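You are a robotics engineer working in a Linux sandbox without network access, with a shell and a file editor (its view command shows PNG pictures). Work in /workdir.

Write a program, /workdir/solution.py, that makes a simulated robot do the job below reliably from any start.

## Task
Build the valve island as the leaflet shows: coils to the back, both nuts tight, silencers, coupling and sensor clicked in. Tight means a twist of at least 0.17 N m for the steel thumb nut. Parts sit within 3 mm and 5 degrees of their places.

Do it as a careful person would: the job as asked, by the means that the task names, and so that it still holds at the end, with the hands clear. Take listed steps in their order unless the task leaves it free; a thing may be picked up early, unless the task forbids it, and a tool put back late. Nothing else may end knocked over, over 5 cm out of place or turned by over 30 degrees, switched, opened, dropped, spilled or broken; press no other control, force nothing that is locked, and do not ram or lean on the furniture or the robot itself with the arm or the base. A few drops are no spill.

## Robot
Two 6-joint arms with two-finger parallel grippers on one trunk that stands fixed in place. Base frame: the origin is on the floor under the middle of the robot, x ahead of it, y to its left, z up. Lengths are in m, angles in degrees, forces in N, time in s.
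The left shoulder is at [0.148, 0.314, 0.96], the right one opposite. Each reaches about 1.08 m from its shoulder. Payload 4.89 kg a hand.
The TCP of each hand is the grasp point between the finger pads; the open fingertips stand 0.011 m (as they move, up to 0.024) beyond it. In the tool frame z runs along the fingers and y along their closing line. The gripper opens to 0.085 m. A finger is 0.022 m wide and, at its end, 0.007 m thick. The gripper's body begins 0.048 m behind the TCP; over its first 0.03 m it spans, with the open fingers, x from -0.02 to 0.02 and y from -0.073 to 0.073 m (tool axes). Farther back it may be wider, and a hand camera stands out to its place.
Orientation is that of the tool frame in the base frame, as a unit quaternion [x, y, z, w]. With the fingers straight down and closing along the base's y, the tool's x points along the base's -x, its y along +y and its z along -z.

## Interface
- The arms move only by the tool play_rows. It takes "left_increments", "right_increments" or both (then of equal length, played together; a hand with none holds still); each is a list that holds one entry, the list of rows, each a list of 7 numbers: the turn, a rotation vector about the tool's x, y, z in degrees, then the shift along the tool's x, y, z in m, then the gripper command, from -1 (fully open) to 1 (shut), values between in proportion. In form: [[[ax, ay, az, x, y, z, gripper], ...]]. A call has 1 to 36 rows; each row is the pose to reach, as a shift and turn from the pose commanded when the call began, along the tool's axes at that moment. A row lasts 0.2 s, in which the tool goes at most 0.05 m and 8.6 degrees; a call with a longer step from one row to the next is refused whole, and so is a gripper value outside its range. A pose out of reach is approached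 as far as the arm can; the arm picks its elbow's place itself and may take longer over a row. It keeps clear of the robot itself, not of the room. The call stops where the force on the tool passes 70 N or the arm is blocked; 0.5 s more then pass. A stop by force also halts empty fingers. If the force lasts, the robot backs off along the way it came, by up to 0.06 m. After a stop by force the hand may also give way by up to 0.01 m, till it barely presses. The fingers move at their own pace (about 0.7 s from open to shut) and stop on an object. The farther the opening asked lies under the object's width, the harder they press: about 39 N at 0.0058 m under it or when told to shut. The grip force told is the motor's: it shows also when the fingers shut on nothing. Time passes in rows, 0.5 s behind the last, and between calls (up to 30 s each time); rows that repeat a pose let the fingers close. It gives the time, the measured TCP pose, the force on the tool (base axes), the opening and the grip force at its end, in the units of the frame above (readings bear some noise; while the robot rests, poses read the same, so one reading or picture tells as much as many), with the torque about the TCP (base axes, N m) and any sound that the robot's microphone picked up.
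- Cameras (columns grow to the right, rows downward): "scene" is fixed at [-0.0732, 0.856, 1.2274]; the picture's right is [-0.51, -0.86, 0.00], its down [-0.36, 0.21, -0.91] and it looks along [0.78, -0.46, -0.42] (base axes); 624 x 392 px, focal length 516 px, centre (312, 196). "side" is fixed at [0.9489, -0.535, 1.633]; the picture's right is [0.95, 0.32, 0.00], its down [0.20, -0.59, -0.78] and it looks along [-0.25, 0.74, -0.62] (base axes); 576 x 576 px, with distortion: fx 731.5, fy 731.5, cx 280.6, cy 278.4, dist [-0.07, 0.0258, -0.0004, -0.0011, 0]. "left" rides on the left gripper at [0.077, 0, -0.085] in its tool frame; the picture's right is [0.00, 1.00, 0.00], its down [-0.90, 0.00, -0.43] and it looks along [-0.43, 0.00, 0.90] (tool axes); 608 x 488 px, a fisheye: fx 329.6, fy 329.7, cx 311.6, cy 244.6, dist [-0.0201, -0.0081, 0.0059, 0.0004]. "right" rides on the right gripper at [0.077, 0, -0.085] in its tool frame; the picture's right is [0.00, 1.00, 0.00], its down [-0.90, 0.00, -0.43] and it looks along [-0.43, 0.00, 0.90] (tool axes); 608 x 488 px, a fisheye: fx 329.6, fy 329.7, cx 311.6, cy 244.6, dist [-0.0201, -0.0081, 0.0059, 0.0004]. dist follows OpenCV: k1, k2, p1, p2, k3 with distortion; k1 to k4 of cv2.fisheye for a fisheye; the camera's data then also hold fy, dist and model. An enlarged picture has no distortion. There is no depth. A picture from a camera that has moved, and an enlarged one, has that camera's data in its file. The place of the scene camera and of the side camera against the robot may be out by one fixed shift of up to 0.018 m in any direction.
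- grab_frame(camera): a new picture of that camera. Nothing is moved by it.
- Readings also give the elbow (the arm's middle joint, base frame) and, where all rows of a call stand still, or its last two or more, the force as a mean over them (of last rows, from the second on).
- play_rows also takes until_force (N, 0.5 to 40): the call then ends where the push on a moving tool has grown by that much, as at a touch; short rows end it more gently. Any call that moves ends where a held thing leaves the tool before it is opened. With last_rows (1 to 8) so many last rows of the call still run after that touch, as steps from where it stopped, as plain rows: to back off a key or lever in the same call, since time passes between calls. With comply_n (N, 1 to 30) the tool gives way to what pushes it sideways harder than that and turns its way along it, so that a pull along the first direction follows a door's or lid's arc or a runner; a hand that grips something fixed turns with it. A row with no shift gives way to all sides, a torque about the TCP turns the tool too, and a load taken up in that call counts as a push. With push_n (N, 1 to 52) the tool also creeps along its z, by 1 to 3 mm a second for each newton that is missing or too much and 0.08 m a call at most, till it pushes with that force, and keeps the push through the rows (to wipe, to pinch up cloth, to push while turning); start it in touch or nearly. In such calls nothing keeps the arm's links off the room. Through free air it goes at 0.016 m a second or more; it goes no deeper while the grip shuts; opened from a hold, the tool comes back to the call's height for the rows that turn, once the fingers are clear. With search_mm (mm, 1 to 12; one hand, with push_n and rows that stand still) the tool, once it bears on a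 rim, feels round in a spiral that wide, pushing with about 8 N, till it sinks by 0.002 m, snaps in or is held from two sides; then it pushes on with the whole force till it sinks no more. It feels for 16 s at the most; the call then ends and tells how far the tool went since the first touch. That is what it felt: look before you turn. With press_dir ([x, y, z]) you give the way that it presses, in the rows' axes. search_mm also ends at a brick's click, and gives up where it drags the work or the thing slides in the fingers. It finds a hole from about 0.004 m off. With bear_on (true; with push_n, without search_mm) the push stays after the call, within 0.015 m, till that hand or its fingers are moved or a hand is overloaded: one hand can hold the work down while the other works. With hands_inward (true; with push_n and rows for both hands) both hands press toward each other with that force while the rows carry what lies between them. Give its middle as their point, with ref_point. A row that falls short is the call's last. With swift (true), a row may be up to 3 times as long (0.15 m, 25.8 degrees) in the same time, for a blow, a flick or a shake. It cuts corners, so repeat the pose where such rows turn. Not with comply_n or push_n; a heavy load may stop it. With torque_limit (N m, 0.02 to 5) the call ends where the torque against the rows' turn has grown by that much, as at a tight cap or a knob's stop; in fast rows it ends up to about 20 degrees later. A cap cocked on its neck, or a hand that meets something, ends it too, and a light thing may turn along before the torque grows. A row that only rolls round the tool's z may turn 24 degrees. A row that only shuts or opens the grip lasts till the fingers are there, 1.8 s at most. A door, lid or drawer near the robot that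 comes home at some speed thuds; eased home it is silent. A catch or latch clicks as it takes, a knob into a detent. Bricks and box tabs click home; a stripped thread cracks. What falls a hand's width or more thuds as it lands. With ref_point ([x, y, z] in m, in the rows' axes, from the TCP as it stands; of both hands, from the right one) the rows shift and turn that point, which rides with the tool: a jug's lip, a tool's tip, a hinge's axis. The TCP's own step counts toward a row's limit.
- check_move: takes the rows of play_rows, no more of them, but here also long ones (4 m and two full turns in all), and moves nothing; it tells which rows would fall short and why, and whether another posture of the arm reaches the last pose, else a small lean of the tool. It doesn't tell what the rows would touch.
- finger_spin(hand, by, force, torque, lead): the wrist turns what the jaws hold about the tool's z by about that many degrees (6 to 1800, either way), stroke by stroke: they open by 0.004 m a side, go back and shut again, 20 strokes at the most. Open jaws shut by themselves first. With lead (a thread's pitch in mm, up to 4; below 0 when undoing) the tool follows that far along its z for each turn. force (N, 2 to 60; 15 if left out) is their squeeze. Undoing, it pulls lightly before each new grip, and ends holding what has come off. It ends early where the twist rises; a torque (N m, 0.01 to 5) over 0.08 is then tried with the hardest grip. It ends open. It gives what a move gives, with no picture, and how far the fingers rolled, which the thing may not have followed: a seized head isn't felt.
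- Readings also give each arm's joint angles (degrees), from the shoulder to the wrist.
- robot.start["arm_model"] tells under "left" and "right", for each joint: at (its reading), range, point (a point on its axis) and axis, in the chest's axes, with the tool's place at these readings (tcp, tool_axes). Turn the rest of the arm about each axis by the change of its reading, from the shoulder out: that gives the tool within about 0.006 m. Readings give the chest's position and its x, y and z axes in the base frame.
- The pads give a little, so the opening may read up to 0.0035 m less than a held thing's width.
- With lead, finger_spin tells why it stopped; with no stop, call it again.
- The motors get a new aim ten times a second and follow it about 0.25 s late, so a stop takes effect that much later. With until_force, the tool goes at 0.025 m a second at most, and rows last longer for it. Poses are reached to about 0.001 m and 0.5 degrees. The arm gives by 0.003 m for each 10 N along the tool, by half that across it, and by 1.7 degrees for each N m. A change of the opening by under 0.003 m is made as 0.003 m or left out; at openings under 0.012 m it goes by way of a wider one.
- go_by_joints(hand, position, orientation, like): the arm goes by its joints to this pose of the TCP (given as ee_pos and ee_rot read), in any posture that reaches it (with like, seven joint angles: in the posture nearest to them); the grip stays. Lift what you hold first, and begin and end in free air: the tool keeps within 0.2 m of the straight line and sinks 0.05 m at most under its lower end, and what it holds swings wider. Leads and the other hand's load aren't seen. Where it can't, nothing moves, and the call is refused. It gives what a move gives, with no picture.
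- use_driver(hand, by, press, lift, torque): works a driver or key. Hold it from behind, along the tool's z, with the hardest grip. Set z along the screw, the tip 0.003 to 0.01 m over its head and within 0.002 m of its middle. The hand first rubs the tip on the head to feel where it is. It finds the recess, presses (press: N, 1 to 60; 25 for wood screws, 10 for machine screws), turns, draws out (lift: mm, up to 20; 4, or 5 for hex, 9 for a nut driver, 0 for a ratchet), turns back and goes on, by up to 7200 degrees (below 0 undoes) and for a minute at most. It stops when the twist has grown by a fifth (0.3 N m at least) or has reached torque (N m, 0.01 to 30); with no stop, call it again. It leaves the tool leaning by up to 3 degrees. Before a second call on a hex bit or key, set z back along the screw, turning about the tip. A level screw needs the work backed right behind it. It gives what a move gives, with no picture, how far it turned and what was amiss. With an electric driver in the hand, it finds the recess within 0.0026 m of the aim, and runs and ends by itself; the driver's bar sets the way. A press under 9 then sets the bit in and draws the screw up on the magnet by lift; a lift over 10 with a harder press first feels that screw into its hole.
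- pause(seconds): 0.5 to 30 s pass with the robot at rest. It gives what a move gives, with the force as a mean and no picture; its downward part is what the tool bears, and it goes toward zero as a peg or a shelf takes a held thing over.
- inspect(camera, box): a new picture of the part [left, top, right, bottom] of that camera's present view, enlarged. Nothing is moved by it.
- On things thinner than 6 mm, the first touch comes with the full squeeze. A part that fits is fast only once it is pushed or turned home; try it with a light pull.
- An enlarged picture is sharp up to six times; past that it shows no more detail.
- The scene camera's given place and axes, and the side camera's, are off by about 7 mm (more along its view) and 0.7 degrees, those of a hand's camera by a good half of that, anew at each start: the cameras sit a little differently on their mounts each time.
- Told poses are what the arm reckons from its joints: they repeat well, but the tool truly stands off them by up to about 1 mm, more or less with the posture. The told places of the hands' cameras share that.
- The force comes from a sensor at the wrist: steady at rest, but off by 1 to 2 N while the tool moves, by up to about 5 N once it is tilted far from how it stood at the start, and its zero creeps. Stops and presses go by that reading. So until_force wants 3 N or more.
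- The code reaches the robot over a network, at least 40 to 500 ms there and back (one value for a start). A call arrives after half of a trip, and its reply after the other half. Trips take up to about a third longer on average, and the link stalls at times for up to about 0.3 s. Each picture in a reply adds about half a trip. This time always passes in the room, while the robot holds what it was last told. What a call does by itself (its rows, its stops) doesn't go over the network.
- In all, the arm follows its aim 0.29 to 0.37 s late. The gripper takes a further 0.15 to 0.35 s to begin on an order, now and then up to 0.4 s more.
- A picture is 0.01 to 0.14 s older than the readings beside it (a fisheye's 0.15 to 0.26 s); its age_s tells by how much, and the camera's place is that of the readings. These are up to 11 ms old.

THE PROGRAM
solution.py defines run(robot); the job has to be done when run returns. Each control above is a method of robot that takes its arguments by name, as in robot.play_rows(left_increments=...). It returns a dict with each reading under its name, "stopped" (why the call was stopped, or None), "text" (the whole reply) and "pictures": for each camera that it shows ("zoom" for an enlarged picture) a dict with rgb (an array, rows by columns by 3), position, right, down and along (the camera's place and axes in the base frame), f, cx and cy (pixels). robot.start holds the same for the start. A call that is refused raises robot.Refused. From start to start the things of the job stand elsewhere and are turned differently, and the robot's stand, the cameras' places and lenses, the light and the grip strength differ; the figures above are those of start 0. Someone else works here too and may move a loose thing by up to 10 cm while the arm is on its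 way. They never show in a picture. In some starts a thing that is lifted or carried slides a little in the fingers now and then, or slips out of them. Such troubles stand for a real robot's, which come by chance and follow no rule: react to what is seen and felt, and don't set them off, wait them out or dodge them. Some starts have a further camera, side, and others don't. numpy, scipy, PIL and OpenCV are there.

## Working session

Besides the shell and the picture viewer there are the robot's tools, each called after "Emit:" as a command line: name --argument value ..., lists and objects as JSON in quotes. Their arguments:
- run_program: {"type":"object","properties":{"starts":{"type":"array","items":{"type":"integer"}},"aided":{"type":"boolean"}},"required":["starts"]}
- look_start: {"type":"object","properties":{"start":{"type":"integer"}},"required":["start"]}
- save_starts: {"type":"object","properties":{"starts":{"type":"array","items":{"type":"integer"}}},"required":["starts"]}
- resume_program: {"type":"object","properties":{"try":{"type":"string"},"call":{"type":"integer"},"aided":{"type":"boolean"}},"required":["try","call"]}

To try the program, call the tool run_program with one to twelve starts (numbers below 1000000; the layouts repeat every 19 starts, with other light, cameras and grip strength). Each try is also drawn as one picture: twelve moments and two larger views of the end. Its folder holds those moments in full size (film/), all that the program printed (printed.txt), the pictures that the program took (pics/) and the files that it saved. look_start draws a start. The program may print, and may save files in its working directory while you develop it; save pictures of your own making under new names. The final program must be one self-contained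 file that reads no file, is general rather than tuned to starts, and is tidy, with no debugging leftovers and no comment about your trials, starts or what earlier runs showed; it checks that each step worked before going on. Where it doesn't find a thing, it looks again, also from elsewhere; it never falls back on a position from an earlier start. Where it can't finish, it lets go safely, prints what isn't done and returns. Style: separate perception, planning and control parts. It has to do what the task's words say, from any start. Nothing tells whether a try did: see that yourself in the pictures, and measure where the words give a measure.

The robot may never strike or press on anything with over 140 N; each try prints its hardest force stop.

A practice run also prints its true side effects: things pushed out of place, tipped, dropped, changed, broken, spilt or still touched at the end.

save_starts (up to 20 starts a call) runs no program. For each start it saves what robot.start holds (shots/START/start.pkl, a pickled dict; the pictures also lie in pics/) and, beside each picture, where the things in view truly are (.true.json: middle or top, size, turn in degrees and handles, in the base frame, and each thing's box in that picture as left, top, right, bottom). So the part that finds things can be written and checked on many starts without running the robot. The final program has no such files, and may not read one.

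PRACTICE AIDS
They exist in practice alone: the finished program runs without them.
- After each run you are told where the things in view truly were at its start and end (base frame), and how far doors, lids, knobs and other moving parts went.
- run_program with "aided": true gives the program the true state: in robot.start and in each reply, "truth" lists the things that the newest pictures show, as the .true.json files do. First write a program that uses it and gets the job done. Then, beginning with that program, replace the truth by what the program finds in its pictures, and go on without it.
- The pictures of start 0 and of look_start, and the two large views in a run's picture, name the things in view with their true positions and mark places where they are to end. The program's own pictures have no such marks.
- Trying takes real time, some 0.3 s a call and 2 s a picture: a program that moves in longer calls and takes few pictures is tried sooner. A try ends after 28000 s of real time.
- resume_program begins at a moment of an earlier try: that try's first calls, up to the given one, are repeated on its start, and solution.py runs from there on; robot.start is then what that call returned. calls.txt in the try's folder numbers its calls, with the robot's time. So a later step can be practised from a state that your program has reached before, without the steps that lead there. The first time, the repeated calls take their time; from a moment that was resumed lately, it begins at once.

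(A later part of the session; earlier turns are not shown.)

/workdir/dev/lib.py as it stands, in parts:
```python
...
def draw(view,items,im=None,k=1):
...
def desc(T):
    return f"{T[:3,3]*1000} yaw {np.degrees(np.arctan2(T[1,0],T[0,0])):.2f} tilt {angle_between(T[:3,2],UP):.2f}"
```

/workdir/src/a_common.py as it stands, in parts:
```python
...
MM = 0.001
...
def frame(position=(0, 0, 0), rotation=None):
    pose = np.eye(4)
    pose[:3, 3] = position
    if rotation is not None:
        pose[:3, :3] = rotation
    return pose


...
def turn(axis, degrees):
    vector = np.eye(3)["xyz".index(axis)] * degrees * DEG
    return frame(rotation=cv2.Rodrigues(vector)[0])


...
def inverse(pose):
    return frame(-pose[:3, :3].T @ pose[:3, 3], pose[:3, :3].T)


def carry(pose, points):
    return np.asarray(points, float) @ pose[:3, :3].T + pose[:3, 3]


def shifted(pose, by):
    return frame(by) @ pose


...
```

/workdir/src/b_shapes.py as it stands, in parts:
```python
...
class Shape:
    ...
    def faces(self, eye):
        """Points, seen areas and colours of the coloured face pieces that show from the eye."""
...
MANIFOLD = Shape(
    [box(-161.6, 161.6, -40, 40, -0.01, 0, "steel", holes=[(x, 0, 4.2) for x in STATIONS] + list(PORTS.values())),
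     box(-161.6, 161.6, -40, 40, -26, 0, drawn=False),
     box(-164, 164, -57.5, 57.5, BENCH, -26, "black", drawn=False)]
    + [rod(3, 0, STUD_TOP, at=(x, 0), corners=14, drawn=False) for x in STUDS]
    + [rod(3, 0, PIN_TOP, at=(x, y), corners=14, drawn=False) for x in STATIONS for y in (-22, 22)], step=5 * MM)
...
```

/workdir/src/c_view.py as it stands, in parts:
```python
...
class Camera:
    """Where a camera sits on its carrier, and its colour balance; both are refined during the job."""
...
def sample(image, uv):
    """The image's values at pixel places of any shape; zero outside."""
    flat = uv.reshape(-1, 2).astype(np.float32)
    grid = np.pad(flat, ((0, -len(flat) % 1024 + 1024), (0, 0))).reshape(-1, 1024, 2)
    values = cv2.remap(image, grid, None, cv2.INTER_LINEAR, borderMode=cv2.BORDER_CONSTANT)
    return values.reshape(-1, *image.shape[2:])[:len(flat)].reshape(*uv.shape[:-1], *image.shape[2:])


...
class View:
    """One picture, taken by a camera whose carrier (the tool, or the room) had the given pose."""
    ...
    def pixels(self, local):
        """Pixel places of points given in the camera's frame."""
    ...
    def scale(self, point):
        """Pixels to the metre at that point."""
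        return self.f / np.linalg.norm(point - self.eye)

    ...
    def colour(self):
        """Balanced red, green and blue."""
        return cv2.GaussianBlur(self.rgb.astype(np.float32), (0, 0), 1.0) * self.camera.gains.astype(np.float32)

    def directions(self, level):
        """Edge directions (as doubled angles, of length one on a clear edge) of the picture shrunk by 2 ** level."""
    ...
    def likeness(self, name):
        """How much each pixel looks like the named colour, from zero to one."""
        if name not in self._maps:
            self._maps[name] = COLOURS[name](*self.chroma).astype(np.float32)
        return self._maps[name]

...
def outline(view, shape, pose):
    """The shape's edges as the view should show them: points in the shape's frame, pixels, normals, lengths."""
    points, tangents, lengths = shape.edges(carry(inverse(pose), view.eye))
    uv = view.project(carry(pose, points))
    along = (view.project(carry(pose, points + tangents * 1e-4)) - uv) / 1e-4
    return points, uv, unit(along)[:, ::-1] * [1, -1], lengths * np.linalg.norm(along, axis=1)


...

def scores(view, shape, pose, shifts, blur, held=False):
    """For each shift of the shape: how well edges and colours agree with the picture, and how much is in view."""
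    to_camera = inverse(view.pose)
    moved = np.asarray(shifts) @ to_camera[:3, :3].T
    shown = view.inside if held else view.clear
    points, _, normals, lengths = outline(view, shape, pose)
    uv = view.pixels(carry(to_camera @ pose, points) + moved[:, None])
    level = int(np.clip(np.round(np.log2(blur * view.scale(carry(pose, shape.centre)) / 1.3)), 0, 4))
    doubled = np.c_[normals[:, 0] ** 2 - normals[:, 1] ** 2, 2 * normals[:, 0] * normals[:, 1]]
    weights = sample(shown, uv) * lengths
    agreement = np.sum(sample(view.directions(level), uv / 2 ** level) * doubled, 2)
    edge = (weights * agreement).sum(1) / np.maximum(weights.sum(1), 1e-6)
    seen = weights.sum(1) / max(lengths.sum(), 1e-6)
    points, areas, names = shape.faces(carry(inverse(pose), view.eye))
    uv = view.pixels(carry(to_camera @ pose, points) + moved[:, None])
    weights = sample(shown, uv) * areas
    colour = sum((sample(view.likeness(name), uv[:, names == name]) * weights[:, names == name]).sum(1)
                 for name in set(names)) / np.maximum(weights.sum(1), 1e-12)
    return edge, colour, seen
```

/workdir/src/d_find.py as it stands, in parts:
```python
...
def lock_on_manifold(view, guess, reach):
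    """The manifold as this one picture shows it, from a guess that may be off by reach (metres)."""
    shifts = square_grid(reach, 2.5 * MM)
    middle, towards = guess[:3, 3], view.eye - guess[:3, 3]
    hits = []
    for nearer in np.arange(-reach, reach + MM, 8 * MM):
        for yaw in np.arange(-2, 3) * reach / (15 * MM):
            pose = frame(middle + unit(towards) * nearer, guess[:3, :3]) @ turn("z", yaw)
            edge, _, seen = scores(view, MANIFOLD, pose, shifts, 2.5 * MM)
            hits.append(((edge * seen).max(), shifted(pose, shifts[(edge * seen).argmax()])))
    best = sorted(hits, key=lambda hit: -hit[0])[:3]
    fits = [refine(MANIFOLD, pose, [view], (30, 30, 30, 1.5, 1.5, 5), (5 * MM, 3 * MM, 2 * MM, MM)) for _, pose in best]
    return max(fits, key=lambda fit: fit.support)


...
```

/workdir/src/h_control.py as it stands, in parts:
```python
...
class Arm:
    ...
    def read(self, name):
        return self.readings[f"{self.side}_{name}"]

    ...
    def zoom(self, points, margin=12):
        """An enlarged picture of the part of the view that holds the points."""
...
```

```bash
cd /workdir && cat src/f_reach.py src/h_control.py dev/lib.py dev/log.py dev/r1.py build.py mont.py
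```

```text
# ======================================================================================
# Planning: reach and clearance
# ======================================================================================

def swing(axis, a, b):
    """The angle (degrees) from a to b about the axis."""
    return np.arctan2(axis @ np.cross(a, b), a @ b - (a @ axis) * (b @ axis)) / DEG


def wrapped(degrees):
    return (degrees + 180) % 360 - 180


@dataclass
class Posture:
    roll: float         # the last joint's reading
    bend: float         # the elbow's angle away from the stretched arm
    links: np.ndarray   # points along the wrist and forearm


class Reach:
    """Inverse kinematics of one arm, for the posture family it starts in (elbow up)."""

    LINK_RADIUS = 0.06

    def __init__(self, model, chest):
        self.points = carry(chest, model["point"])
        self.axes = unit(np.array(model["axis"]) @ chest[:3, :3].T)
        tcp, tool_axes = carry(chest, model["tcp"]), np.array(model["tool_axes"]) @ chest[:3, :3].T
        base, shoulder, _, elbow, wrist, hinge, _ = self.points
        across = self.axes[1]
        self.tool_length = (tcp - hinge) @ tool_axes[2]
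        centre = tcp - self.tool_length * tool_axes[2]
        self.sideways = (centre - base) @ across
        self.wrist_sideways = (wrist - centre) @ across
        self.wrist_length = (centre - wrist) @ unit(np.cross(across, -tool_axes[2]))
        self.upper, self.fore = (np.linalg.norm(np.cross(b - a, across)) for a, b in ((shoulder, elbow), (elbow, wrist)))
        self.roll_sense = np.sign(self.axes[6] @ tool_axes[2])
        self.roll_zero = model["at"][6] - self.roll_sense * swing(tool_axes[2], np.cross(across, -tool_axes[2]), tool_axes[0])
        self.roll_limit = min(np.abs(model["range"][6])) - 6

    def posture(self, pose):
        base, along = self.points[0], pose[:3, 2]
        centre = pose[:3, 3] - self.tool_length * along
        out = (centre - base) * [1, 1, 0]
        bearing = np.arctan2(out[1], out[0]) - np.arcsin(np.clip(self.sideways / np.linalg.norm(out), -1, 1))
        forward, across = np.array([np.cos(bearing), np.sin(bearing), 0]), np.array([-np.sin(bearing), np.cos(bearing), 0])
        hinge = unit(np.cross(across, -along))
        corner = centre - self.wrist_length * hinge
        span = np.array([(corner - base) @ forward, corner[2] - base[2]])
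        cosine = (span @ span - self.upper ** 2 - self.fore ** 2) / (2 * self.upper * self.fore)
        bend = np.arccos(np.clip(cosine, -1, 1))
        rise = np.arctan2(span[1], span[0]) + np.arctan2(self.fore * np.sin(bend), self.upper + self.fore * np.cos(bend))
        elbow = base + self.upper * (np.cos(rise) * forward + np.sin(rise) * UP)
        wrist = corner + self.wrist_sideways * across
        links = [centre + 0.05 * along, centre - 0.02 * along, corner, (corner + wrist) / 2,
                 *np.linspace(wrist, elbow, 6)]
        roll = wrapped(self.roll_zero + self.roll_sense * swing(along, hinge, pose[:3, 0]))
        return Posture(roll, bend / DEG, np.array(links))

    def allows(self, pose):
        posture = self.posture(pose)
        return 15 < posture.bend < 158 and abs(posture.roll) < self.roll_limit

    def between(self, a, b, share):
        """A pose on the straight way from a to b; the last joint turns the way that keeps it in its range."""
        first, last = self.posture(a).roll, self.posture(b).roll
        lean = np.cross(a[:3, 2], b[:3, 2])
        lean = unit(lean) * np.arctan2(np.linalg.norm(lean), a[:3, 2] @ b[:3, 2])
        pose = frame(a[:3, 3] + (b[:3, 3] - a[:3, 3]) * share, cv2.Rodrigues(lean * share)[0] @ a[:3, :3])
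        return pose @ turn("z", self.roll_sense * (first + (last - first) * share - self.posture(pose).roll))


def tool_axes(facing, lean=0.0):
    """Fingers down with the camera looking towards the compass direction; lean tips the fingers that way."""
    return turn("z", facing) @ turn("y", 180 - lean)


def looking_at(point, distance, facing, lean, mount):
    """The tool pose that puts the point in the middle of the hand camera's picture."""
    axes = tool_axes(facing, lean)
    return shifted(axes, point - carry(axes @ mount, [0, 0, distance]))
# ======================================================================================
# Control
# ======================================================================================

FULL_OPENING = 0.085
ROW_SECONDS = 0.2
MAX_ROWS = 36


class Arm:
    """One arm with its gripper and camera."""

    def __init__(self, robot, side):
        self.robot, self.side, self.readings = robot, side, robot.start
        chest = frame(robot.start["chest position"], np.transpose(robot.start["chest axes"]))
        self.reach = Reach(robot.start["arm_model"][side], chest)
        self.asked_opening = FULL_OPENING
        self.lens = robot.start["pictures"].get(side) or robot.grab_frame(camera=side)["pictures"][side]
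        self.told_mount = inverse(self.pose) @ told_camera_pose(self.lens)
        self.camera = Camera(self.told_mount)

    def read(self, name):
        return self.readings[f"{self.side}_{name}"]

    @property
    def pose(self):
        return frame(self.read("ee_pos"), Rotation.from_quat(self.read("ee_rot")).as_matrix())

    @property
    def opening(self):
        return self.read("opening")

    def view_of(self, picture):
        """The camera's axes are told with more digits than the tool's, so the tool's turn is taken from them."""
        axes = told_camera_pose(picture) @ inverse(self.told_mount)
        return View(picture, self.camera, frame(self.pose[:3, 3], axes[:3, :3]), self.opening)

    def look(self):
        return self.view_of(self.robot.grab_frame(camera=self.side)["pictures"][self.side])

    def zoom(self, points, margin=12):
        """An enlarged picture of the part of the view that holds the points."""
        whole = View(self.lens, self.camera, self.pose)
        uv, size = whole.project(points), np.array(whole.rgb.shape[1::-1])
        half = np.clip(np.ptp(uv, axis=0).max() / 2 + margin, 50, 215)
        middle = np.clip((uv.max(0) + uv.min(0)) / 2, half, size - half)
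        corners = [int(round(c)) for c in (*(middle - half), *(middle + half))]
        return self.view_of(self.robot.inspect(camera=self.side, box=corners)["pictures"]["zoom"])

    def play(self, poses, **options):
        """Runs one row for each pose. Returns why the arm stopped early, or None."""
        grip = float(np.clip(1 - 2 * self.asked_opening / FULL_OPENING, -1, 1))
        origin = self.pose
        for first in range(0, len(poses), MAX_ROWS):
            steps = [inverse(origin) @ pose for pose in poses[first:first + MAX_ROWS]]
            rows = [[*map(float, rotvec(step) / DEG), *map(float, step[:3, 3]), grip] for step in steps]
            self.readings = self.robot.play_rows(**{f"{self.side}_increments": [rows]}, **options)
            if self.readings["stopped"]:
                return self.readings["stopped"]
            origin = origin @ steps[-1]
        return None

    def glide(self, start, goal, speed):
        """Poses, one for each row, that ease from start to goal."""
        distance, angle = gap(start, goal)
        angle = max(angle, abs(self.reach.posture(goal).roll - self.reach.posture(start).roll))
        count = int(max(distance / (speed * ROW_SECONDS), angle / 7.5)) + 2
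        while True:
            steps = np.minimum(np.minimum(np.arange(1, count + 1), np.arange(count, 0, -1)), 2)
            poses = [self.reach.between(start, goal, share) for share in np.cumsum(steps) / steps.sum()]
            gaps = np.array([gap(a, b) for a, b in zip([start] + poses, poses)])
            if gaps[:, 0].max() < 0.048 and gaps[:, 1].max() < 8.4:
                return poses
            count += 1

    def move(self, *goals, speed=0.2, **options):
        """Goes through the goals on straight lines and comes to rest."""
        poses = [self.pose]
        for goal in goals:
            poses += self.glide(poses[-1], goal, speed) + [goal]
        return self.play(poses[1:] + [goals[-1]], **options)

    def set_opening(self, opening):
        self.asked_opening = opening
        return self.play([self.pose] * 3)
import glob,pickle,sys,time,json
for _f in sorted(glob.glob('/workdir/src/*.py')): exec(compile(open(_f).read(),_f,'exec'))
np.set_printoptions(precision=2,suppress=True,linewidth=200)
def draw(view,items,im=None,k=1):
    im=cv2.resize(view.rgb[...,::-1],None,fx=k,fy=k,interpolation=cv2.INTER_CUBIC) if im is None else im
    im=im.copy()
    for it in items:
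        shape,pose=it[:2]; col=it[2] if len(it)>2 else (255,0,255)
        _,uv,n,_=outline(view,shape,pose)
        for u in uv:
            if np.abs(u).max()<5000: cv2.circle(im,tuple(np.round(((u+.5)*k-.5)*8).astype(int)),7,col,-1,cv2.LINE_AA,3)
    return im
def tile(ims,cols,path,size=None):
    if size: ims=[cv2.resize(i,None,fx=size/max(i.shape[:2]),fy=size/max(i.shape[:2]),interpolation=cv2.INTER_AREA) for i in ims]
    H=max(i.shape[0] for i in ims);W=max(i.shape[1] for i in ims)
    ims=[cv2.copyMakeBorder(i,0,H-i.shape[0],0,W-i.shape[1],0) for i in ims]
    while len(ims)%cols: ims.append(ims[0]*0)
    cv2.imwrite(path,np.vstack([np.hstack(ims[i:i+cols]) for i in range(0,len(ims),cols)]))
def desc(T):
    return f"{T[:3,3]*1000} yaw {np.degrees(np.arctan2(T[1,0],T[0,0])):.2f} tilt {angle_between(T[:3,2],UP):.2f}"
import pickle as _pk, time as _time
LOG=[]; TAG=['']
_view_of=Arm.view_of
def _vo(self,picture):
    v=_view_of(self,picture)
    LOG.append(dict(kind='view',tag=TAG[0] or __import__('sys')._getframe(2).f_code.co_name,pic={k:x for k,x in picture.items() if k!='rgb'},carrier=v.carrier,opening=v.opening,mount=self.camera.mount.copy(),gains=self.camera.gains.copy(),time=self.readings.get('time_s'),truth=self.readings.get('truth')))
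    return v
Arm.view_of=_vo
def note(**k): LOG.append(dict(kind='note',**k))
def save_log(): _pk.dump(LOG,open('log.pkl','wb'))
def desc(T):
    return f"{np.round(T[:3,3]*1000,1)} yaw {heading(T):.1f} tilt {angle_between(T[:3,2],UP):.1f}"
def run(robot):
  try:
    arm=Arm(robot,'left'); other=Arm(robot,'right')
    views=[]
    for n,p in robot.start['pictures'].items():
        views.append({'left':arm,'right':other}[n].view_of(p) if n in('left','right') else View(p,Camera(told_camera_pose(p)),np.eye(4)))
    LOG.clear()
    M=manifold_guesses(views,0.72)[0]; print('guess',desc(M))
    other.move(frame([0.42,-0.14,1.14],other.pose[:3,:3]))
    V=[];P=[]
    for i,(f,l,d) in enumerate(((0,0,.31),(-90,-15,.3),(0,-25,.24),(90,-15,.3),(0,22,.29))):
        arm.move(looking_at(M[:3,3],d,heading(M,1)+f,l,arm.camera.mount))
        v=arm.zoom(carry(M,MANIFOLD.solids[0].corners),margin=25)
        fit=lock_on_manifold(v,M,30*MM if i==0 else 20*MM); print(desc(fit.pose),round(fit.support,2),v.f)
        V.append(v);P.append(fit.pose)
        if i==0: M=frame(fit.pose[:3,3])@turn('z',heading(fit.pose))
    M=calibrate(arm.camera,V,P); print('M',desc(M),np.round((inverse(arm.told_mount)@arm.camera.mount)[:3,3]*1000,2),np.round(rotvec(inverse(arm.told_mount)@arm.camera.mount)/DEG,2))
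    for v in V: print('   ',desc(refine(MANIFOLD,M,[v],[20]*3+[.1,.1,5]).pose))
    note(M=M,mount=arm.camera.mount)
    for x,y,f,l in ((-270,150,0,0),(-290,-60,0,-15),(0,-110,0,-20),(0,70,0,-5),(270,-70,0,-15),(270,150,0,0)):
        for dl in range(0,40,5):
            T=looking_at(carry(M,np.array([x,y,BENCH])*MM),0.31,heading(M,1)+f,l+dl,arm.camera.mount)
            if arm.reach.allows(T): break
        arm.move(T); arm.look()
  finally: save_log()
import glob,sys
s='\n\n'.join(open(f).read() for f in sorted(glob.glob('/workdir/src/*.py')))
for f in sys.argv[1:]: s+='\n\n'+open(f).read()
open('/workdir/solution.py','w').write(s); compile(s,'solution.py','exec'); print(len(s.splitlines()),'lines')
import sys,cv2,numpy as np
# usage: mont.py out cols size rot files...
out,cols,size,rot=sys.argv[1],int(sys.argv[2]),int(sys.argv[3]),int(sys.argv[4])
ims=[]
for f in sys.argv[5:]:
    im=cv2.imread(f)
    if rot: im=im[::-1,::-1].copy()
    s=size/max(im.shape[:2]); im=cv2.resize(im,None,fx=s,fy=s,interpolation=cv2.INTER_AREA if s<1 else cv2.INTER_CUBIC)
    cv2.putText(im,'/'.join(f.split('/')[-3::2])[-30:],(4,14),0,0.45,(0,255,255),1); ims.append(im)
H=max(i.shape[0] for i in ims);W=max(i.shape[1] for i in ims)
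ims=[cv2.copyMakeBorder(i,0,H-i.shape[0],0,W-i.shape[1],cv2.BORDER_CONSTANT) for i in ims]
while len(ims)%cols: ims.append(np.zeros((H,W,3),np.uint8))
cv2.imwrite(out,np.vstack([np.hstack(ims[i:i+cols]) for i in range(0,len(ims),cols)]))
```

View /workdir/start0/pics/000_side.png

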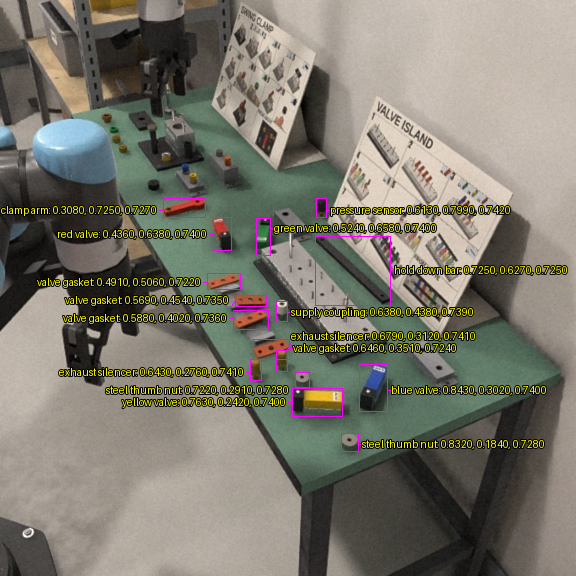

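```bash
cd /workdir && ls runs runs/004_start0 runs/004_start0/pics | head -70; python3 -c "
import json
t=json.load(open([f for f in __import__('glob').glob('shots/0/**/*side*.true.json',recursive=True)][0]))
print(type(t)); 
for x in (t if isinstance(t,list) else t.get('things',t)): print(x)
" | cut -c1-330
```

```text
runs:
002_start0
003_start0
004_start0
005_start0
006_start1
006_start4
006_start6
006_start9

runs/004_start0:
calls.txt
film
film.png
log.pkl
pics
printed.txt
solution.py

runs/004_start0/pics:
000_left.json
000_left.png
000_right.json
000_right.png
000_scene.json
000_scene.png
000_side.json
000_side.png
002_zoom.json
002_zoom.png
004_zoom.json
004_zoom.png
007_zoom.json
007_zoom.png
009_zoom.json
009_zoom.png
012_zoom.json
012_zoom.png
014_zoom.json
014_zoom.png
017_zoom.json
017_zoom.png
019_zoom.json
019_zoom.png
022_zoom.json
022_zoom.png
026_zoom.json
026_zoom.png
028_zoom.json
028_zoom.png
031_zoom.json
031_zoom.png
033_zoom.json
033_zoom.png
036_zoom.json
036_zoom.png
038_zoom.json
038_zoom.png
041_zoom.json
041_zoom.png
043_zoom.json
043_zoom.png
046_zoom.json
046_zoom.png
048_zoom.json
048_zoom.png
051_zoom.json
051_zoom.png
053_zoom.json
053_zoom.png
<class 'dict'>
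{'name': 'valve gasket', 'centre': [0.491, 0.506, 0.722], 'size': [0.022, 0.062, 0.004], 'yaw': -45.0, 'tilt': 0, 'foot_top_z': [0.72, 0.724], 'box': [207, 273, 240, 289]}
{'name': 'blue valve', 'centre': [0.843, 0.302, 0.74], 'size': [0.022, 0.081, 0.04], 'yaw': 175.0, 'tilt': 0, 'foot_top_z': [0.72, 0.76], 'box': [359, 364, 387, 411]}
{'name': 'valve gasket', 'centre': [0.569, 0.454, 0.735], 'size': [0.022, 0.062, 0.004], 'yaw': -49.0, 'tilt': 24, 'foot_top_z': [0.72, 0.75], 'box': [235, 295, 266, 306]}
{'name': 'red valve', 'centre': [0.436, 0.638, 0.74], 'size': [0.022, 0.081, 0.04], 'yaw': -144.0, 'tilt': 0, 'foot_top_z': [0.72, 0.76], 'box': [213, 217, 231, 250]}
{'name': 'valve gasket', 'centre': [0.588, 0.402, 0.736], 'size': [0.022, 0.062, 0.004], 'yaw': -40.0, 'tilt': 0, 'foot_top_z': [0.734, 0.738], 'box': [233, 310, 268, 329]}
{'name': 'yellow valve', 'centre': [0.763, 0.242, 0.74], 'size': [0.022, 0.081, 0.04], 'yaw': 104.0, 'tilt': 0, 'foot_top_z': [0.72, 0.76], 'box': [292, 388, 342, 416]}
{'name': 'valve gasket', 'centre': [0.646, 0.351, 0.724], 'size': [0.022, 0.062, 0.004], 'yaw': -46.0, 'tilt': 12, 'foot_top_z': [0.72, 0.729], 'box': [253, 339, 289, 359]}
{'name': 'green valve', 'centre': [0.524, 0.658, 0.74], 'size': [0.022, 0.081, 0.04], 'yaw': 12.0, 'tilt': 0, 'foot_top_z': [0.72, 0.76], 'box': [256, 218, 270, 255]}
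{'name': 'hold down bar', 'centre': [0.725, 0.627, 0.725], 'size': [0.244, 0.018, 0.01], 'yaw': -41.0, 'tilt': 0, 'foot_top_z': [0.72, 0.73], 'box': [315, 236, 390, 305]}
{'name': 'steel thumb nut', 'centre': [0.722, 0.291, 0.728], 'size': [0.025, 0.025, 0.016], 'yaw': 180.0, 'tilt': 0, 'foot_top_z': [0.72, 0.736], 'box': [295, 372, 309, 387]}
{'name': 'steel thumb nut', 'centre': [0.832, 0.184, 0.728], 'size': [0.025, 0.025, 0.016], 'yaw': -105.0, 'tilt': 0, 'foot_top_z': [0.72, 0.736], 'box': [341, 433, 358, 451]}
{'name': 'exhaust silencer', 'centre': [0.643, 0.276, 0.741], 'size': [0.018, 0.016, 0.042], 'yaw': 118.0, 'tilt': 0, 'foot_top_z': [0.72, 0.762], 'box': [250, 359, 261, 380]}
{'name': 'exhaust silencer', 'centre': [0.679, 0.312, 0.741], 'size': [0.018, 0.016, 0.042], 'yaw': 111.0, 'tilt': 0, 'foot_top_z': [0.72, 0.762], 'box': [276, 350, 287, 371]}
{'name': 'supply coupling', 'centre': [0.638, 0.438, 0.739], 'size': [0.023, 0.02, 0.038], 'yaw': 138.0, 'tilt': 0, 'foot_top_z': [0.72, 0.758], 'box': [276, 301, 287, 321]}
{'name': 'pressure sensor', 'centre': [0.613, 0.799, 0.742], 'size': [0.022, 0.021, 0.044], 'yaw': -134.0, 'tilt': 0, 'foot_top_z': [0.72, 0.764], 'box': [316, 198, 326, 217]}
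{'name': 'clamp arm', 'centre': [0.308, 0.725, 0.727], 'size': [0.032, 0.097, 0.014], 'yaw': -45.0, 'tilt': 0, 'foot_top_z': [0.72, 0.734], 'box': [163, 198, 205, 217]}
```

```bash
cd /workdir && python3 - <<'E'
s=open('src/c_view.py').read()
i=s.index('def scores(')
s=s[:i]+'''def edge_scores(view, shape, pose, shifts, blur, held=False):
    """For each shift of the shape: how well its edges agree with the picture's, and how much of it is in view."""
    to_camera = inverse(view.pose)
    points, _, normals, lengths = outline(view, shape, pose)
    uv = view.pixels(carry(to_camera @ pose, points) + (shifts @ to_camera[:3, :3].T)[:, None])
    level = int(np.clip(np.round(np.log2(blur * view.scale(carry(pose, shape.centre)) / 1.3)), 0, 4))
    doubled = np.c_[normals[:, 0] ** 2 - normals[:, 1] ** 2, 2 * normals[:, 0] * normals[:, 1]]
    weights = sample(view.inside if held else view.clear, uv) * lengths
    agreement = np.sum(sample(view.directions(level), uv / 2 ** level) * doubled, 2)
    total = weights.sum(1)
    return (weights * agreement).sum(1) / np.maximum(total, 1e-6), total / max(lengths.sum(), 1e-6)


def colour_scores(view, shape, pose, shifts, held=False):
    """For each shift of the shape: the share of its coloured faces that show their colour."""
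    to_camera = inverse(view.pose)
    points, areas, names = shape.faces(carry(inverse(pose), view.eye))
    uv = view.pixels(carry(to_camera @ pose, points) + (shifts @ to_camera[:3, :3].T)[:, None])
    weights = sample(view.inside if held else view.clear, uv) * areas
    agreement = sum((sample(view.likeness(name), uv[:, names == name]) * weights[:, names == name]).sum(1)
                    for name in set(names))
    return agreement / np.maximum(weights.sum(1), 1e-12)
'''
open('src/c_view.py','w').write(s)
s=open('src/d_find.py').read()
s=s.replace("edge, _, seen = scores(view, MANIFOLD, pose, shifts, 2.5 * MM)","edge, seen = edge_scores(view, MANIFOLD, pose, shifts, 2.5 * MM)")
open('src/d_find.py','w').write(s)
E
cat > dev/t5.py <<'E'
exec(open('/workdir/dev/lib.py').read())
import os
L=pickle.load(open('runs/006_start1/log.pkl','rb')); print(len(L), os.listdir('runs/006_start1/pics'))
e=L[0]; pic=dict(e['pic']); pic['rgb']=cv2.imread(sorted(glob.glob('runs/006_start1/pics/*zoom.png'))[0])[...,::-1]
cam=Camera(e['mount']); v=View(pic,cam,e['carrier'],e['opening'])
print(open('runs/006_start1/printed.txt').read()[:200])
M=frame([0.6845,0.5083,0.754])@turn('z',-45)
t=time.time(); f=lock_on_manifold(v,shifted(M,[.015,-.01,0])@turn('z',3),30*MM); print(desc(f.pose),f.support,time.time()-t)
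cv2.imwrite('/tmp/a.png',draw(v,[(MANIFOLD,f.pose)]))
E
python3 dev/t5.py
```

```text
1 ['004_zoom.png', '000_scene.png', '000_left.json', '000_left.png', '000_scene.json', '000_right.png', '004_zoom.json', '000_side.json', '000_right.json', '000_side.png']
guess [664.7 518.5 754. ] yaw -42.0 tilt 0.0
Traceback (most recent call last):
[681.75 502.05 760.77] yaw -44.61 tilt 0.49 0.9999925850680873 0.7004632949829102
```

```bash
cd /workdir && python3 build.py dev/log.py dev/r1.py
```

```text
823 lines
```

Emit:
run_program --starts '[1,4,6,9]'

```text
start 1: the program ran to its end; ended at 41 s after 23 calls; force stops 0; side effects: none; picture: runs/007_start1/film.png
truly, at the start (base frame, m): valve gasket middle [0.483, 0.503, 0.722], turned -60.0 degrees; blue valve middle [0.724, 0.318, 0.74], turned 43.0 degrees; valve gasket middle [0.559, 0.447, 0.736], turned -29.0 degrees; red valve middle [0.439, 0.577, 0.74], turned -133.0 degrees; valve gasket middle [0.59, 0.404, 0.736], turned -45.0 degrees; yellow valve middle [0.996, 0.454, 0.74], turned -140.0 degrees; valve gasket middle [0.666, 0.357, 0.722], turned -37.0 degrees; green valve middle [0.582, 0.854, 0.74], turned -39.0 degrees; hold down bar middle [0.742, 0.571, 0.725], turned -50.0 degrees; steel thumb nut middle [0.793, 0.244, 0.728], turned -161.0 degrees; steel thumb nut middle [0.812, 0.3, 0.728], turned 41.0 degrees; exhaust silencer middle [0.784, 0.33, 0.741], turned 104.0 degrees; exhaust silencer middle [0.934, 0.331, 0.741], turned -123.0 degrees; supply coupling middle [0.435, 0.668, 0.739], turned -122.0 degrees; pressure sensor middle [0.503, 0.633, 0.742], turned 18.0 degrees; clamp arm middle [0.308, 0.725, 0.727], turned -45.0 degrees
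truly, at the end (base frame, m): valve gasket middle [0.483, 0.503, 0.722], turned -60.0 degrees; blue valve middle [0.724, 0.318, 0.74], turned 43.0 degrees; valve gasket middle [0.559, 0.447, 0.736], turned -29.0 degrees; red valve middle [0.439, 0.577, 0.74], turned -133.0 degrees; valve gasket middle [0.59, 0.404, 0.736], turned -45.0 degrees; yellow valve middle [0.996, 0.454, 0.74], turned -140.0 degrees; valve gasket middle [0.666, 0.357, 0.722], turned -37.0 degrees; green valve middle [0.582, 0.854, 0.74], turned -39.0 degrees; hold down bar middle [0.742, 0.571, 0.725], turned -50.0 degrees; steel thumb nut middle [0.793, 0.244, 0.728], turned -161.0 degrees; steel thumb nut middle [0.812, 0.3, 0.728], turned 41.0 degrees; exhaust silencer middle [0.784, 0.33, 0.741], turned 104.0 degrees; exhaust silencer middle [0.934, 0.331, 0.741], turned -123.0 degrees; supply coupling middle [0.435, 0.668, 0.739], turned -122.0 degrees; pressure sensor middle [0.503, 0.633, 0.742], turned 18.0 degrees; leaflet middle [0.824, 0.687, 0.863], turned -47.0 degrees
guess [664.7 518.5 754. ] yaw -42.0 tilt 0.0
[681.5 502.  760.7] yaw -44.6 tilt 0.5 1.0 395.7
[680.5 510.  762.1] yaw -44.7 tilt 0.7 1.0 400.3
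[683.4 503.7 762.7] yaw -44.7 tilt 0.5 0.97 312.9
[689.2 505.7 762.4] yaw -44.7 tilt 0.4 1.0 402.4
[679.4 500.3 757.7] yaw -44.6 tilt 0.8 0.99 337.1
M [685.  507.8 753.7] yaw -45.1 tilt 0.0 [3.28 6.7  9.22] [ 0.68 -0.35  0.31]
    [685.  507.9 753.7] yaw -45.0 tilt 0.0
    [685.  507.8 753.7] yaw -45.1 tilt 0.0
    [685.  507.7 753.5] yaw -45.0 tilt 0.0
    [685.  507.8 754. ] yaw -45.1 tilt 0.0
    [684.6 507.7 754. ] yaw -45.1 tilt 0.0

start 4: the program ran to its end; ended at 42 s after 23 calls; force stops 0; side effects: none; picture: runs/007_start4/film.png
truly, at the start (base frame, m): valve gasket middle [0.447, 0.437, 0.725], turned -47.0 degrees; blue valve middle [0.716, 0.245, 0.74], turned -80.0 degrees; valve gasket middle [0.482, 0.369, 0.736], turned -52.0 degrees; red valve middle [0.38, 0.579, 0.74], turned -67.0 degrees; valve gasket middle [0.524, 0.338, 0.736], turned -49.0 degrees; yellow valve middle [0.634, 0.157, 0.74], turned 47.0 degrees; valve gasket middle [0.557, 0.253, 0.722], turned -58.0 degrees; green valve middle [0.359, 0.681, 0.74], turned -27.0 degrees; hold down bar middle [0.706, 0.519, 0.725], turned -46.0 degrees; steel thumb nut middle [0.816, 0.221, 0.728], turned 123.0 degrees; steel thumb nut middle [0.639, 0.519, 0.728], turned 88.0 degrees; exhaust silencer middle [0.59, 0.532, 0.749], turned 50.0 degrees; exhaust silencer middle [0.619, 0.322, 0.741], turned 128.0 degrees; supply coupling middle [0.394, 0.463, 0.739], turned -103.0 degrees; pressure sensor middle [0.426, 0.51, 0.742], turned 56.0 degrees; clamp arm middle [0.237, 0.654, 0.727], turned -45.0 degrees
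truly, at the end (base frame, m): valve gasket middle [0.447, 0.437, 0.725], turned -47.0 degrees; blue valve middle [0.716, 0.245, 0.74], turned -80.0 degrees; valve gasket middle [0.482, 0.369, 0.736], turned -52.0 degrees; red valve middle [0.38, 0.579, 0.74], turned -67.0 degrees; valve gasket middle [0.524, 0.338, 0.736], turned -49.0 degrees; yellow valve middle [0.634, 0.157, 0.74], turned 47.0 degrees; valve gasket middle [0.557, 0.253, 0.722], turned -58.0 degrees; green valve middle [0.359, 0.681, 0.74], turned -27.0 degrees; hold down bar middle [0.706, 0.519, 0.725], turned -46.0 degrees; steel thumb nut middle [0.816, 0.221, 0.728], turned 123.0 degrees; steel thumb nut middle [0.639, 0.519, 0.728], turned 88.0 degrees; exhaust silencer middle [0.59, 0.532, 0.749], turned 50.0 degrees; exhaust silencer middle [0.619, 0.322, 0.741], turned 128.0 degrees; supply coupling middle [0.394, 0.463, 0.739], turned -103.0 degrees; pressure sensor middle [0.426, 0.51, 0.742], turned 56.0 degrees; leaflet middle [0.789, 0.58, 0.863], turned -44.0 degrees
guess [603.5 444.  754. ] yaw -45.0 tilt 0.0
[608.5 438.9 743.5] yaw -44.8 tilt 0.6 1.0 395.6
[613.1 445.3 744.5] yaw -44.8 tilt 0.6 1.0 403.4
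[605.7 436.3 745.1] yaw -44.9 tilt 0.2 1.0 312.9
[614.5 431.1 744.5] yaw -44.8 tilt 0.5 1.0 404.8
[611.4 441.9 743.4] yaw -44.8 tilt 0.2 0.99 337.0
M [613.8 438.1 754.3] yaw -45.0 tilt 0.0 [-4.58  5.88 -8.67] [-0.3   0.01  0.18]
    [613.8 437.9 754.5] yaw -45.0 tilt 0.0
    [613.9 438.2 754.3] yaw -45.0 tilt 0.0
    [613.7 438.1 753.9] yaw -45.0 tilt 0.0
    [613.7 438.2 754.3] yaw -45.0 tilt 0.0
    [613.5 437.8 754.7] yaw -45.0 tilt 0.0

start 6: the program ran to its end; ended at 41 s after 23 calls; force stops 0; side effects: none; picture: runs/007_start6/film.png
truly, at the start (base frame, m): valve gasket middle [0.503, 0.467, 0.735], turned -48.0 degrees; blue valve middle [0.803, 0.313, 0.74], turned 168.0 degrees; valve gasket middle [0.537, 0.424, 0.735], turned -47.0 degrees; red valve middle [0.493, 0.626, 0.74], turned -15.0 degrees; valve gasket middle [0.601, 0.416, 0.736], turned -44.0 degrees; yellow valve middle [0.689, 0.31, 0.74], turned 69.0 degrees; valve gasket middle [0.626, 0.368, 0.736], turned -45.0 degrees; green valve middle [0.383, 0.565, 0.74], turned 56.0 degrees; hold down bar middle [0.708, 0.623, 0.725], turned -44.0 degrees; steel thumb nut middle [0.703, 0.382, 0.728], turned 24.0 degrees; steel thumb nut middle [0.791, 0.196, 0.728], turned -179.0 degrees; exhaust silencer middle [0.879, 0.378, 0.741], turned 165.0 degrees; exhaust silencer middle [0.909, 0.313, 0.741], turned 29.0 degrees; supply coupling middle [0.48, 0.724, 0.73], turned 129.0 degrees; pressure sensor middle [0.442, 0.509, 0.742], turned -81.0 degrees; clamp arm middle [0.308, 0.725, 0.727], turned -45.0 degrees
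truly, at the end (base frame, m): valve gasket middle [0.503, 0.467, 0.735], turned -48.0 degrees; blue valve middle [0.803, 0.313, 0.74], turned 168.0 degrees; valve gasket middle [0.537, 0.424, 0.735], turned -47.0 degrees; red valve middle [0.493, 0.626, 0.74], turned -15.0 degrees; valve gasket middle [0.601, 0.416, 0.736], turned -44.0 degrees; yellow valve middle [0.689, 0.31, 0.74], turned 69.0 degrees; valve gasket middle [0.626, 0.368, 0.736], turned -45.0 degrees; green valve middle [0.383, 0.565, 0.74], turned 56.0 degrees; hold down bar middle [0.708, 0.623, 0.725], turned -44.0 degrees; steel thumb nut middle [0.703, 0.382, 0.728], turned 24.0 degrees; steel thumb nut middle [0.791, 0.196, 0.728], turned -179.0 degrees; exhaust silencer middle [0.879, 0.378, 0.741], turned 165.0 degrees; exhaust silencer middle [0.909, 0.313, 0.741], turned 29.0 degrees; supply coupling middle [0.48, 0.724, 0.73], turned 129.0 degrees; pressure sensor middle [0.442, 0.509, 0.742], turned -81.0 degrees; leaflet middle [0.849, 0.669, 0.863], turned -44.0 degrees
guess [672.5 504.7 754. ] yaw -42.0 tilt 0.0
[684.8 504.8 752.2] yaw -44.6 tilt 0.5 1.0 393.6
[681.1 507.7 752.9] yaw -44.6 tilt 0.3 1.0 403.2
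[684.4 504.5 753. ] yaw -44.7 tilt 0.2 1.0 312.9
[687.8 507.8 752.6] yaw -44.7 tilt 0.2 1.0 404.1
[685.5 505.4 751.3] yaw -44.6 tilt 0.1 0.97 339.8
M [684.4 507.8 753.9] yaw -45.1 tilt 0.0 [ 2.97  1.39 -0.79] [-0.22 -0.12  0.46]
    [684.5 507.8 753.9] yaw -45.1 tilt 0.0
    [684.4 507.8 754.2] yaw -45.1 tilt 0.0
    [684.4 507.9 753.8] yaw -45.1 tilt 0.0
    [684.5 507.7 753.8] yaw -45.2 tilt 0.0
    [684.4 507.9 753.8] yaw -45.1 tilt 0.0

start 9: the program ran to its end; ended at 43 s after 23 calls; force stops 0; side effects: none; picture: runs/007_start9/film.png
truly, at the start (base frame, m): valve gasket middle [0.507, 0.453, 0.732], turned -38.0 degrees; blue valve middle [1.03, 0.423, 0.74], turned 134.0 degrees; valve gasket middle [0.575, 0.463, 0.732], turned -44.0 degrees; red valve middle [0.48, 0.59, 0.74], turned 111.0 degrees; valve gasket middle [0.585, 0.399, 0.736], turned -51.0 degrees; yellow valve middle [0.809, 0.326, 0.74], turned -38.0 degrees; valve gasket middle [0.63, 0.374, 0.736], turned -28.0 degrees; green valve middle [0.424, 0.736, 0.74], turned -9.0 degrees; hold down bar middle [0.762, 0.585, 0.725], turned -45.0 degrees; steel thumb nut middle [0.819, 0.219, 0.728], turned -9.0 degrees; steel thumb nut middle [0.892, 0.278, 0.728], turned -118.0 degrees; exhaust silencer middle [0.697, 0.307, 0.741], turned 89.0 degrees; exhaust silencer middle [0.946, 0.325, 0.741], turned 64.0 degrees; supply coupling middle [0.753, 0.521, 0.747], turned -49.0 degrees; pressure sensor middle [0.524, 0.682, 0.742], turned 179.0 degrees; clamp arm middle [0.308, 0.725, 0.727], turned -45.0 degrees
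truly, at the end (base frame, m): valve gasket middle [0.507, 0.453, 0.732], turned -38.0 degrees; blue valve middle [1.03, 0.423, 0.74], turned 134.0 degrees; valve gasket middle [0.575, 0.463, 0.732], turned -44.0 degrees; red valve middle [0.48, 0.59, 0.74], turned 111.0 degrees; valve gasket middle [0.585, 0.399, 0.736], turned -51.0 degrees; yellow valve middle [0.809, 0.326, 0.74], turned -38.0 degrees; valve gasket middle [0.63, 0.374, 0.736], turned -28.0 degrees; green valve middle [0.424, 0.736, 0.74], turned -9.0 degrees; hold down bar middle [0.762, 0.585, 0.725], turned -45.0 degrees; steel thumb nut middle [0.819, 0.219, 0.728], turned -9.0 degrees; steel thumb nut middle [0.892, 0.278, 0.728], turned -118.0 degrees; exhaust silencer middle [0.697, 0.307, 0.741], turned 89.0 degrees; exhaust silencer middle [0.946, 0.325, 0.741], turned 64.0 degrees; supply coupling middle [0.753, 0.521, 0.747], turned -49.0 degrees; pressure sensor middle [0.524, 0.682, 0.742], turned 179.0 degrees; leaflet middle [0.874, 0.626, 0.863], turned -47.0 degrees
guess [684.9 511.1 754. ] yaw -45.0 tilt 0.0
[691.  509.1 746.2] yaw -45.2 tilt 0.6 1.0 394.9
[684.6 503.7 744.8] yaw -45.1 tilt 0.2 1.0 404.1
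[688.1 506.8 744.3] yaw -45.1 tilt 0.2 1.0 312.4
[685.5 512.5 744.9] yaw -45.2 tilt 0.3 1.0 403.2
[692.9 511.2 748.6] yaw -45.2 tilt 0.1 1.0 339.0
M [685.  508.1 754.2] yaw -45.0 tilt 0.0 [ 2.13 -1.75 -9.69] [-0.12  0.24 -0.11]
    [685.  508.  754.4] yaw -45.0 tilt 0.0
    [685.  508.1 754.1] yaw -45.0 tilt 0.0
    [685.  508.1 754. ] yaw -45.0 tilt 0.0
    [685.  508.1 754.2] yaw -45.0 tilt 0.0
    [684.9 508.  754.3] yaw -45.0 tilt 0.0
```

```bash
cd /workdir && ls runs/007_start6/pics | grep png | tr '\n' ' '; python3 mont.py /tmp/a.png 3 608 0 $(ls runs/007_start6/pics/*left.png | tail -6)
```

```text
000_left.png 000_right.png 000_scene.png 000_side.png 004_zoom.png 006_zoom.png 009_zoom.png 011_zoom.png 014_zoom.png 016_left.png 019_left.png 021_left.png 024_left.png 026_left.png 029_left.png 
```

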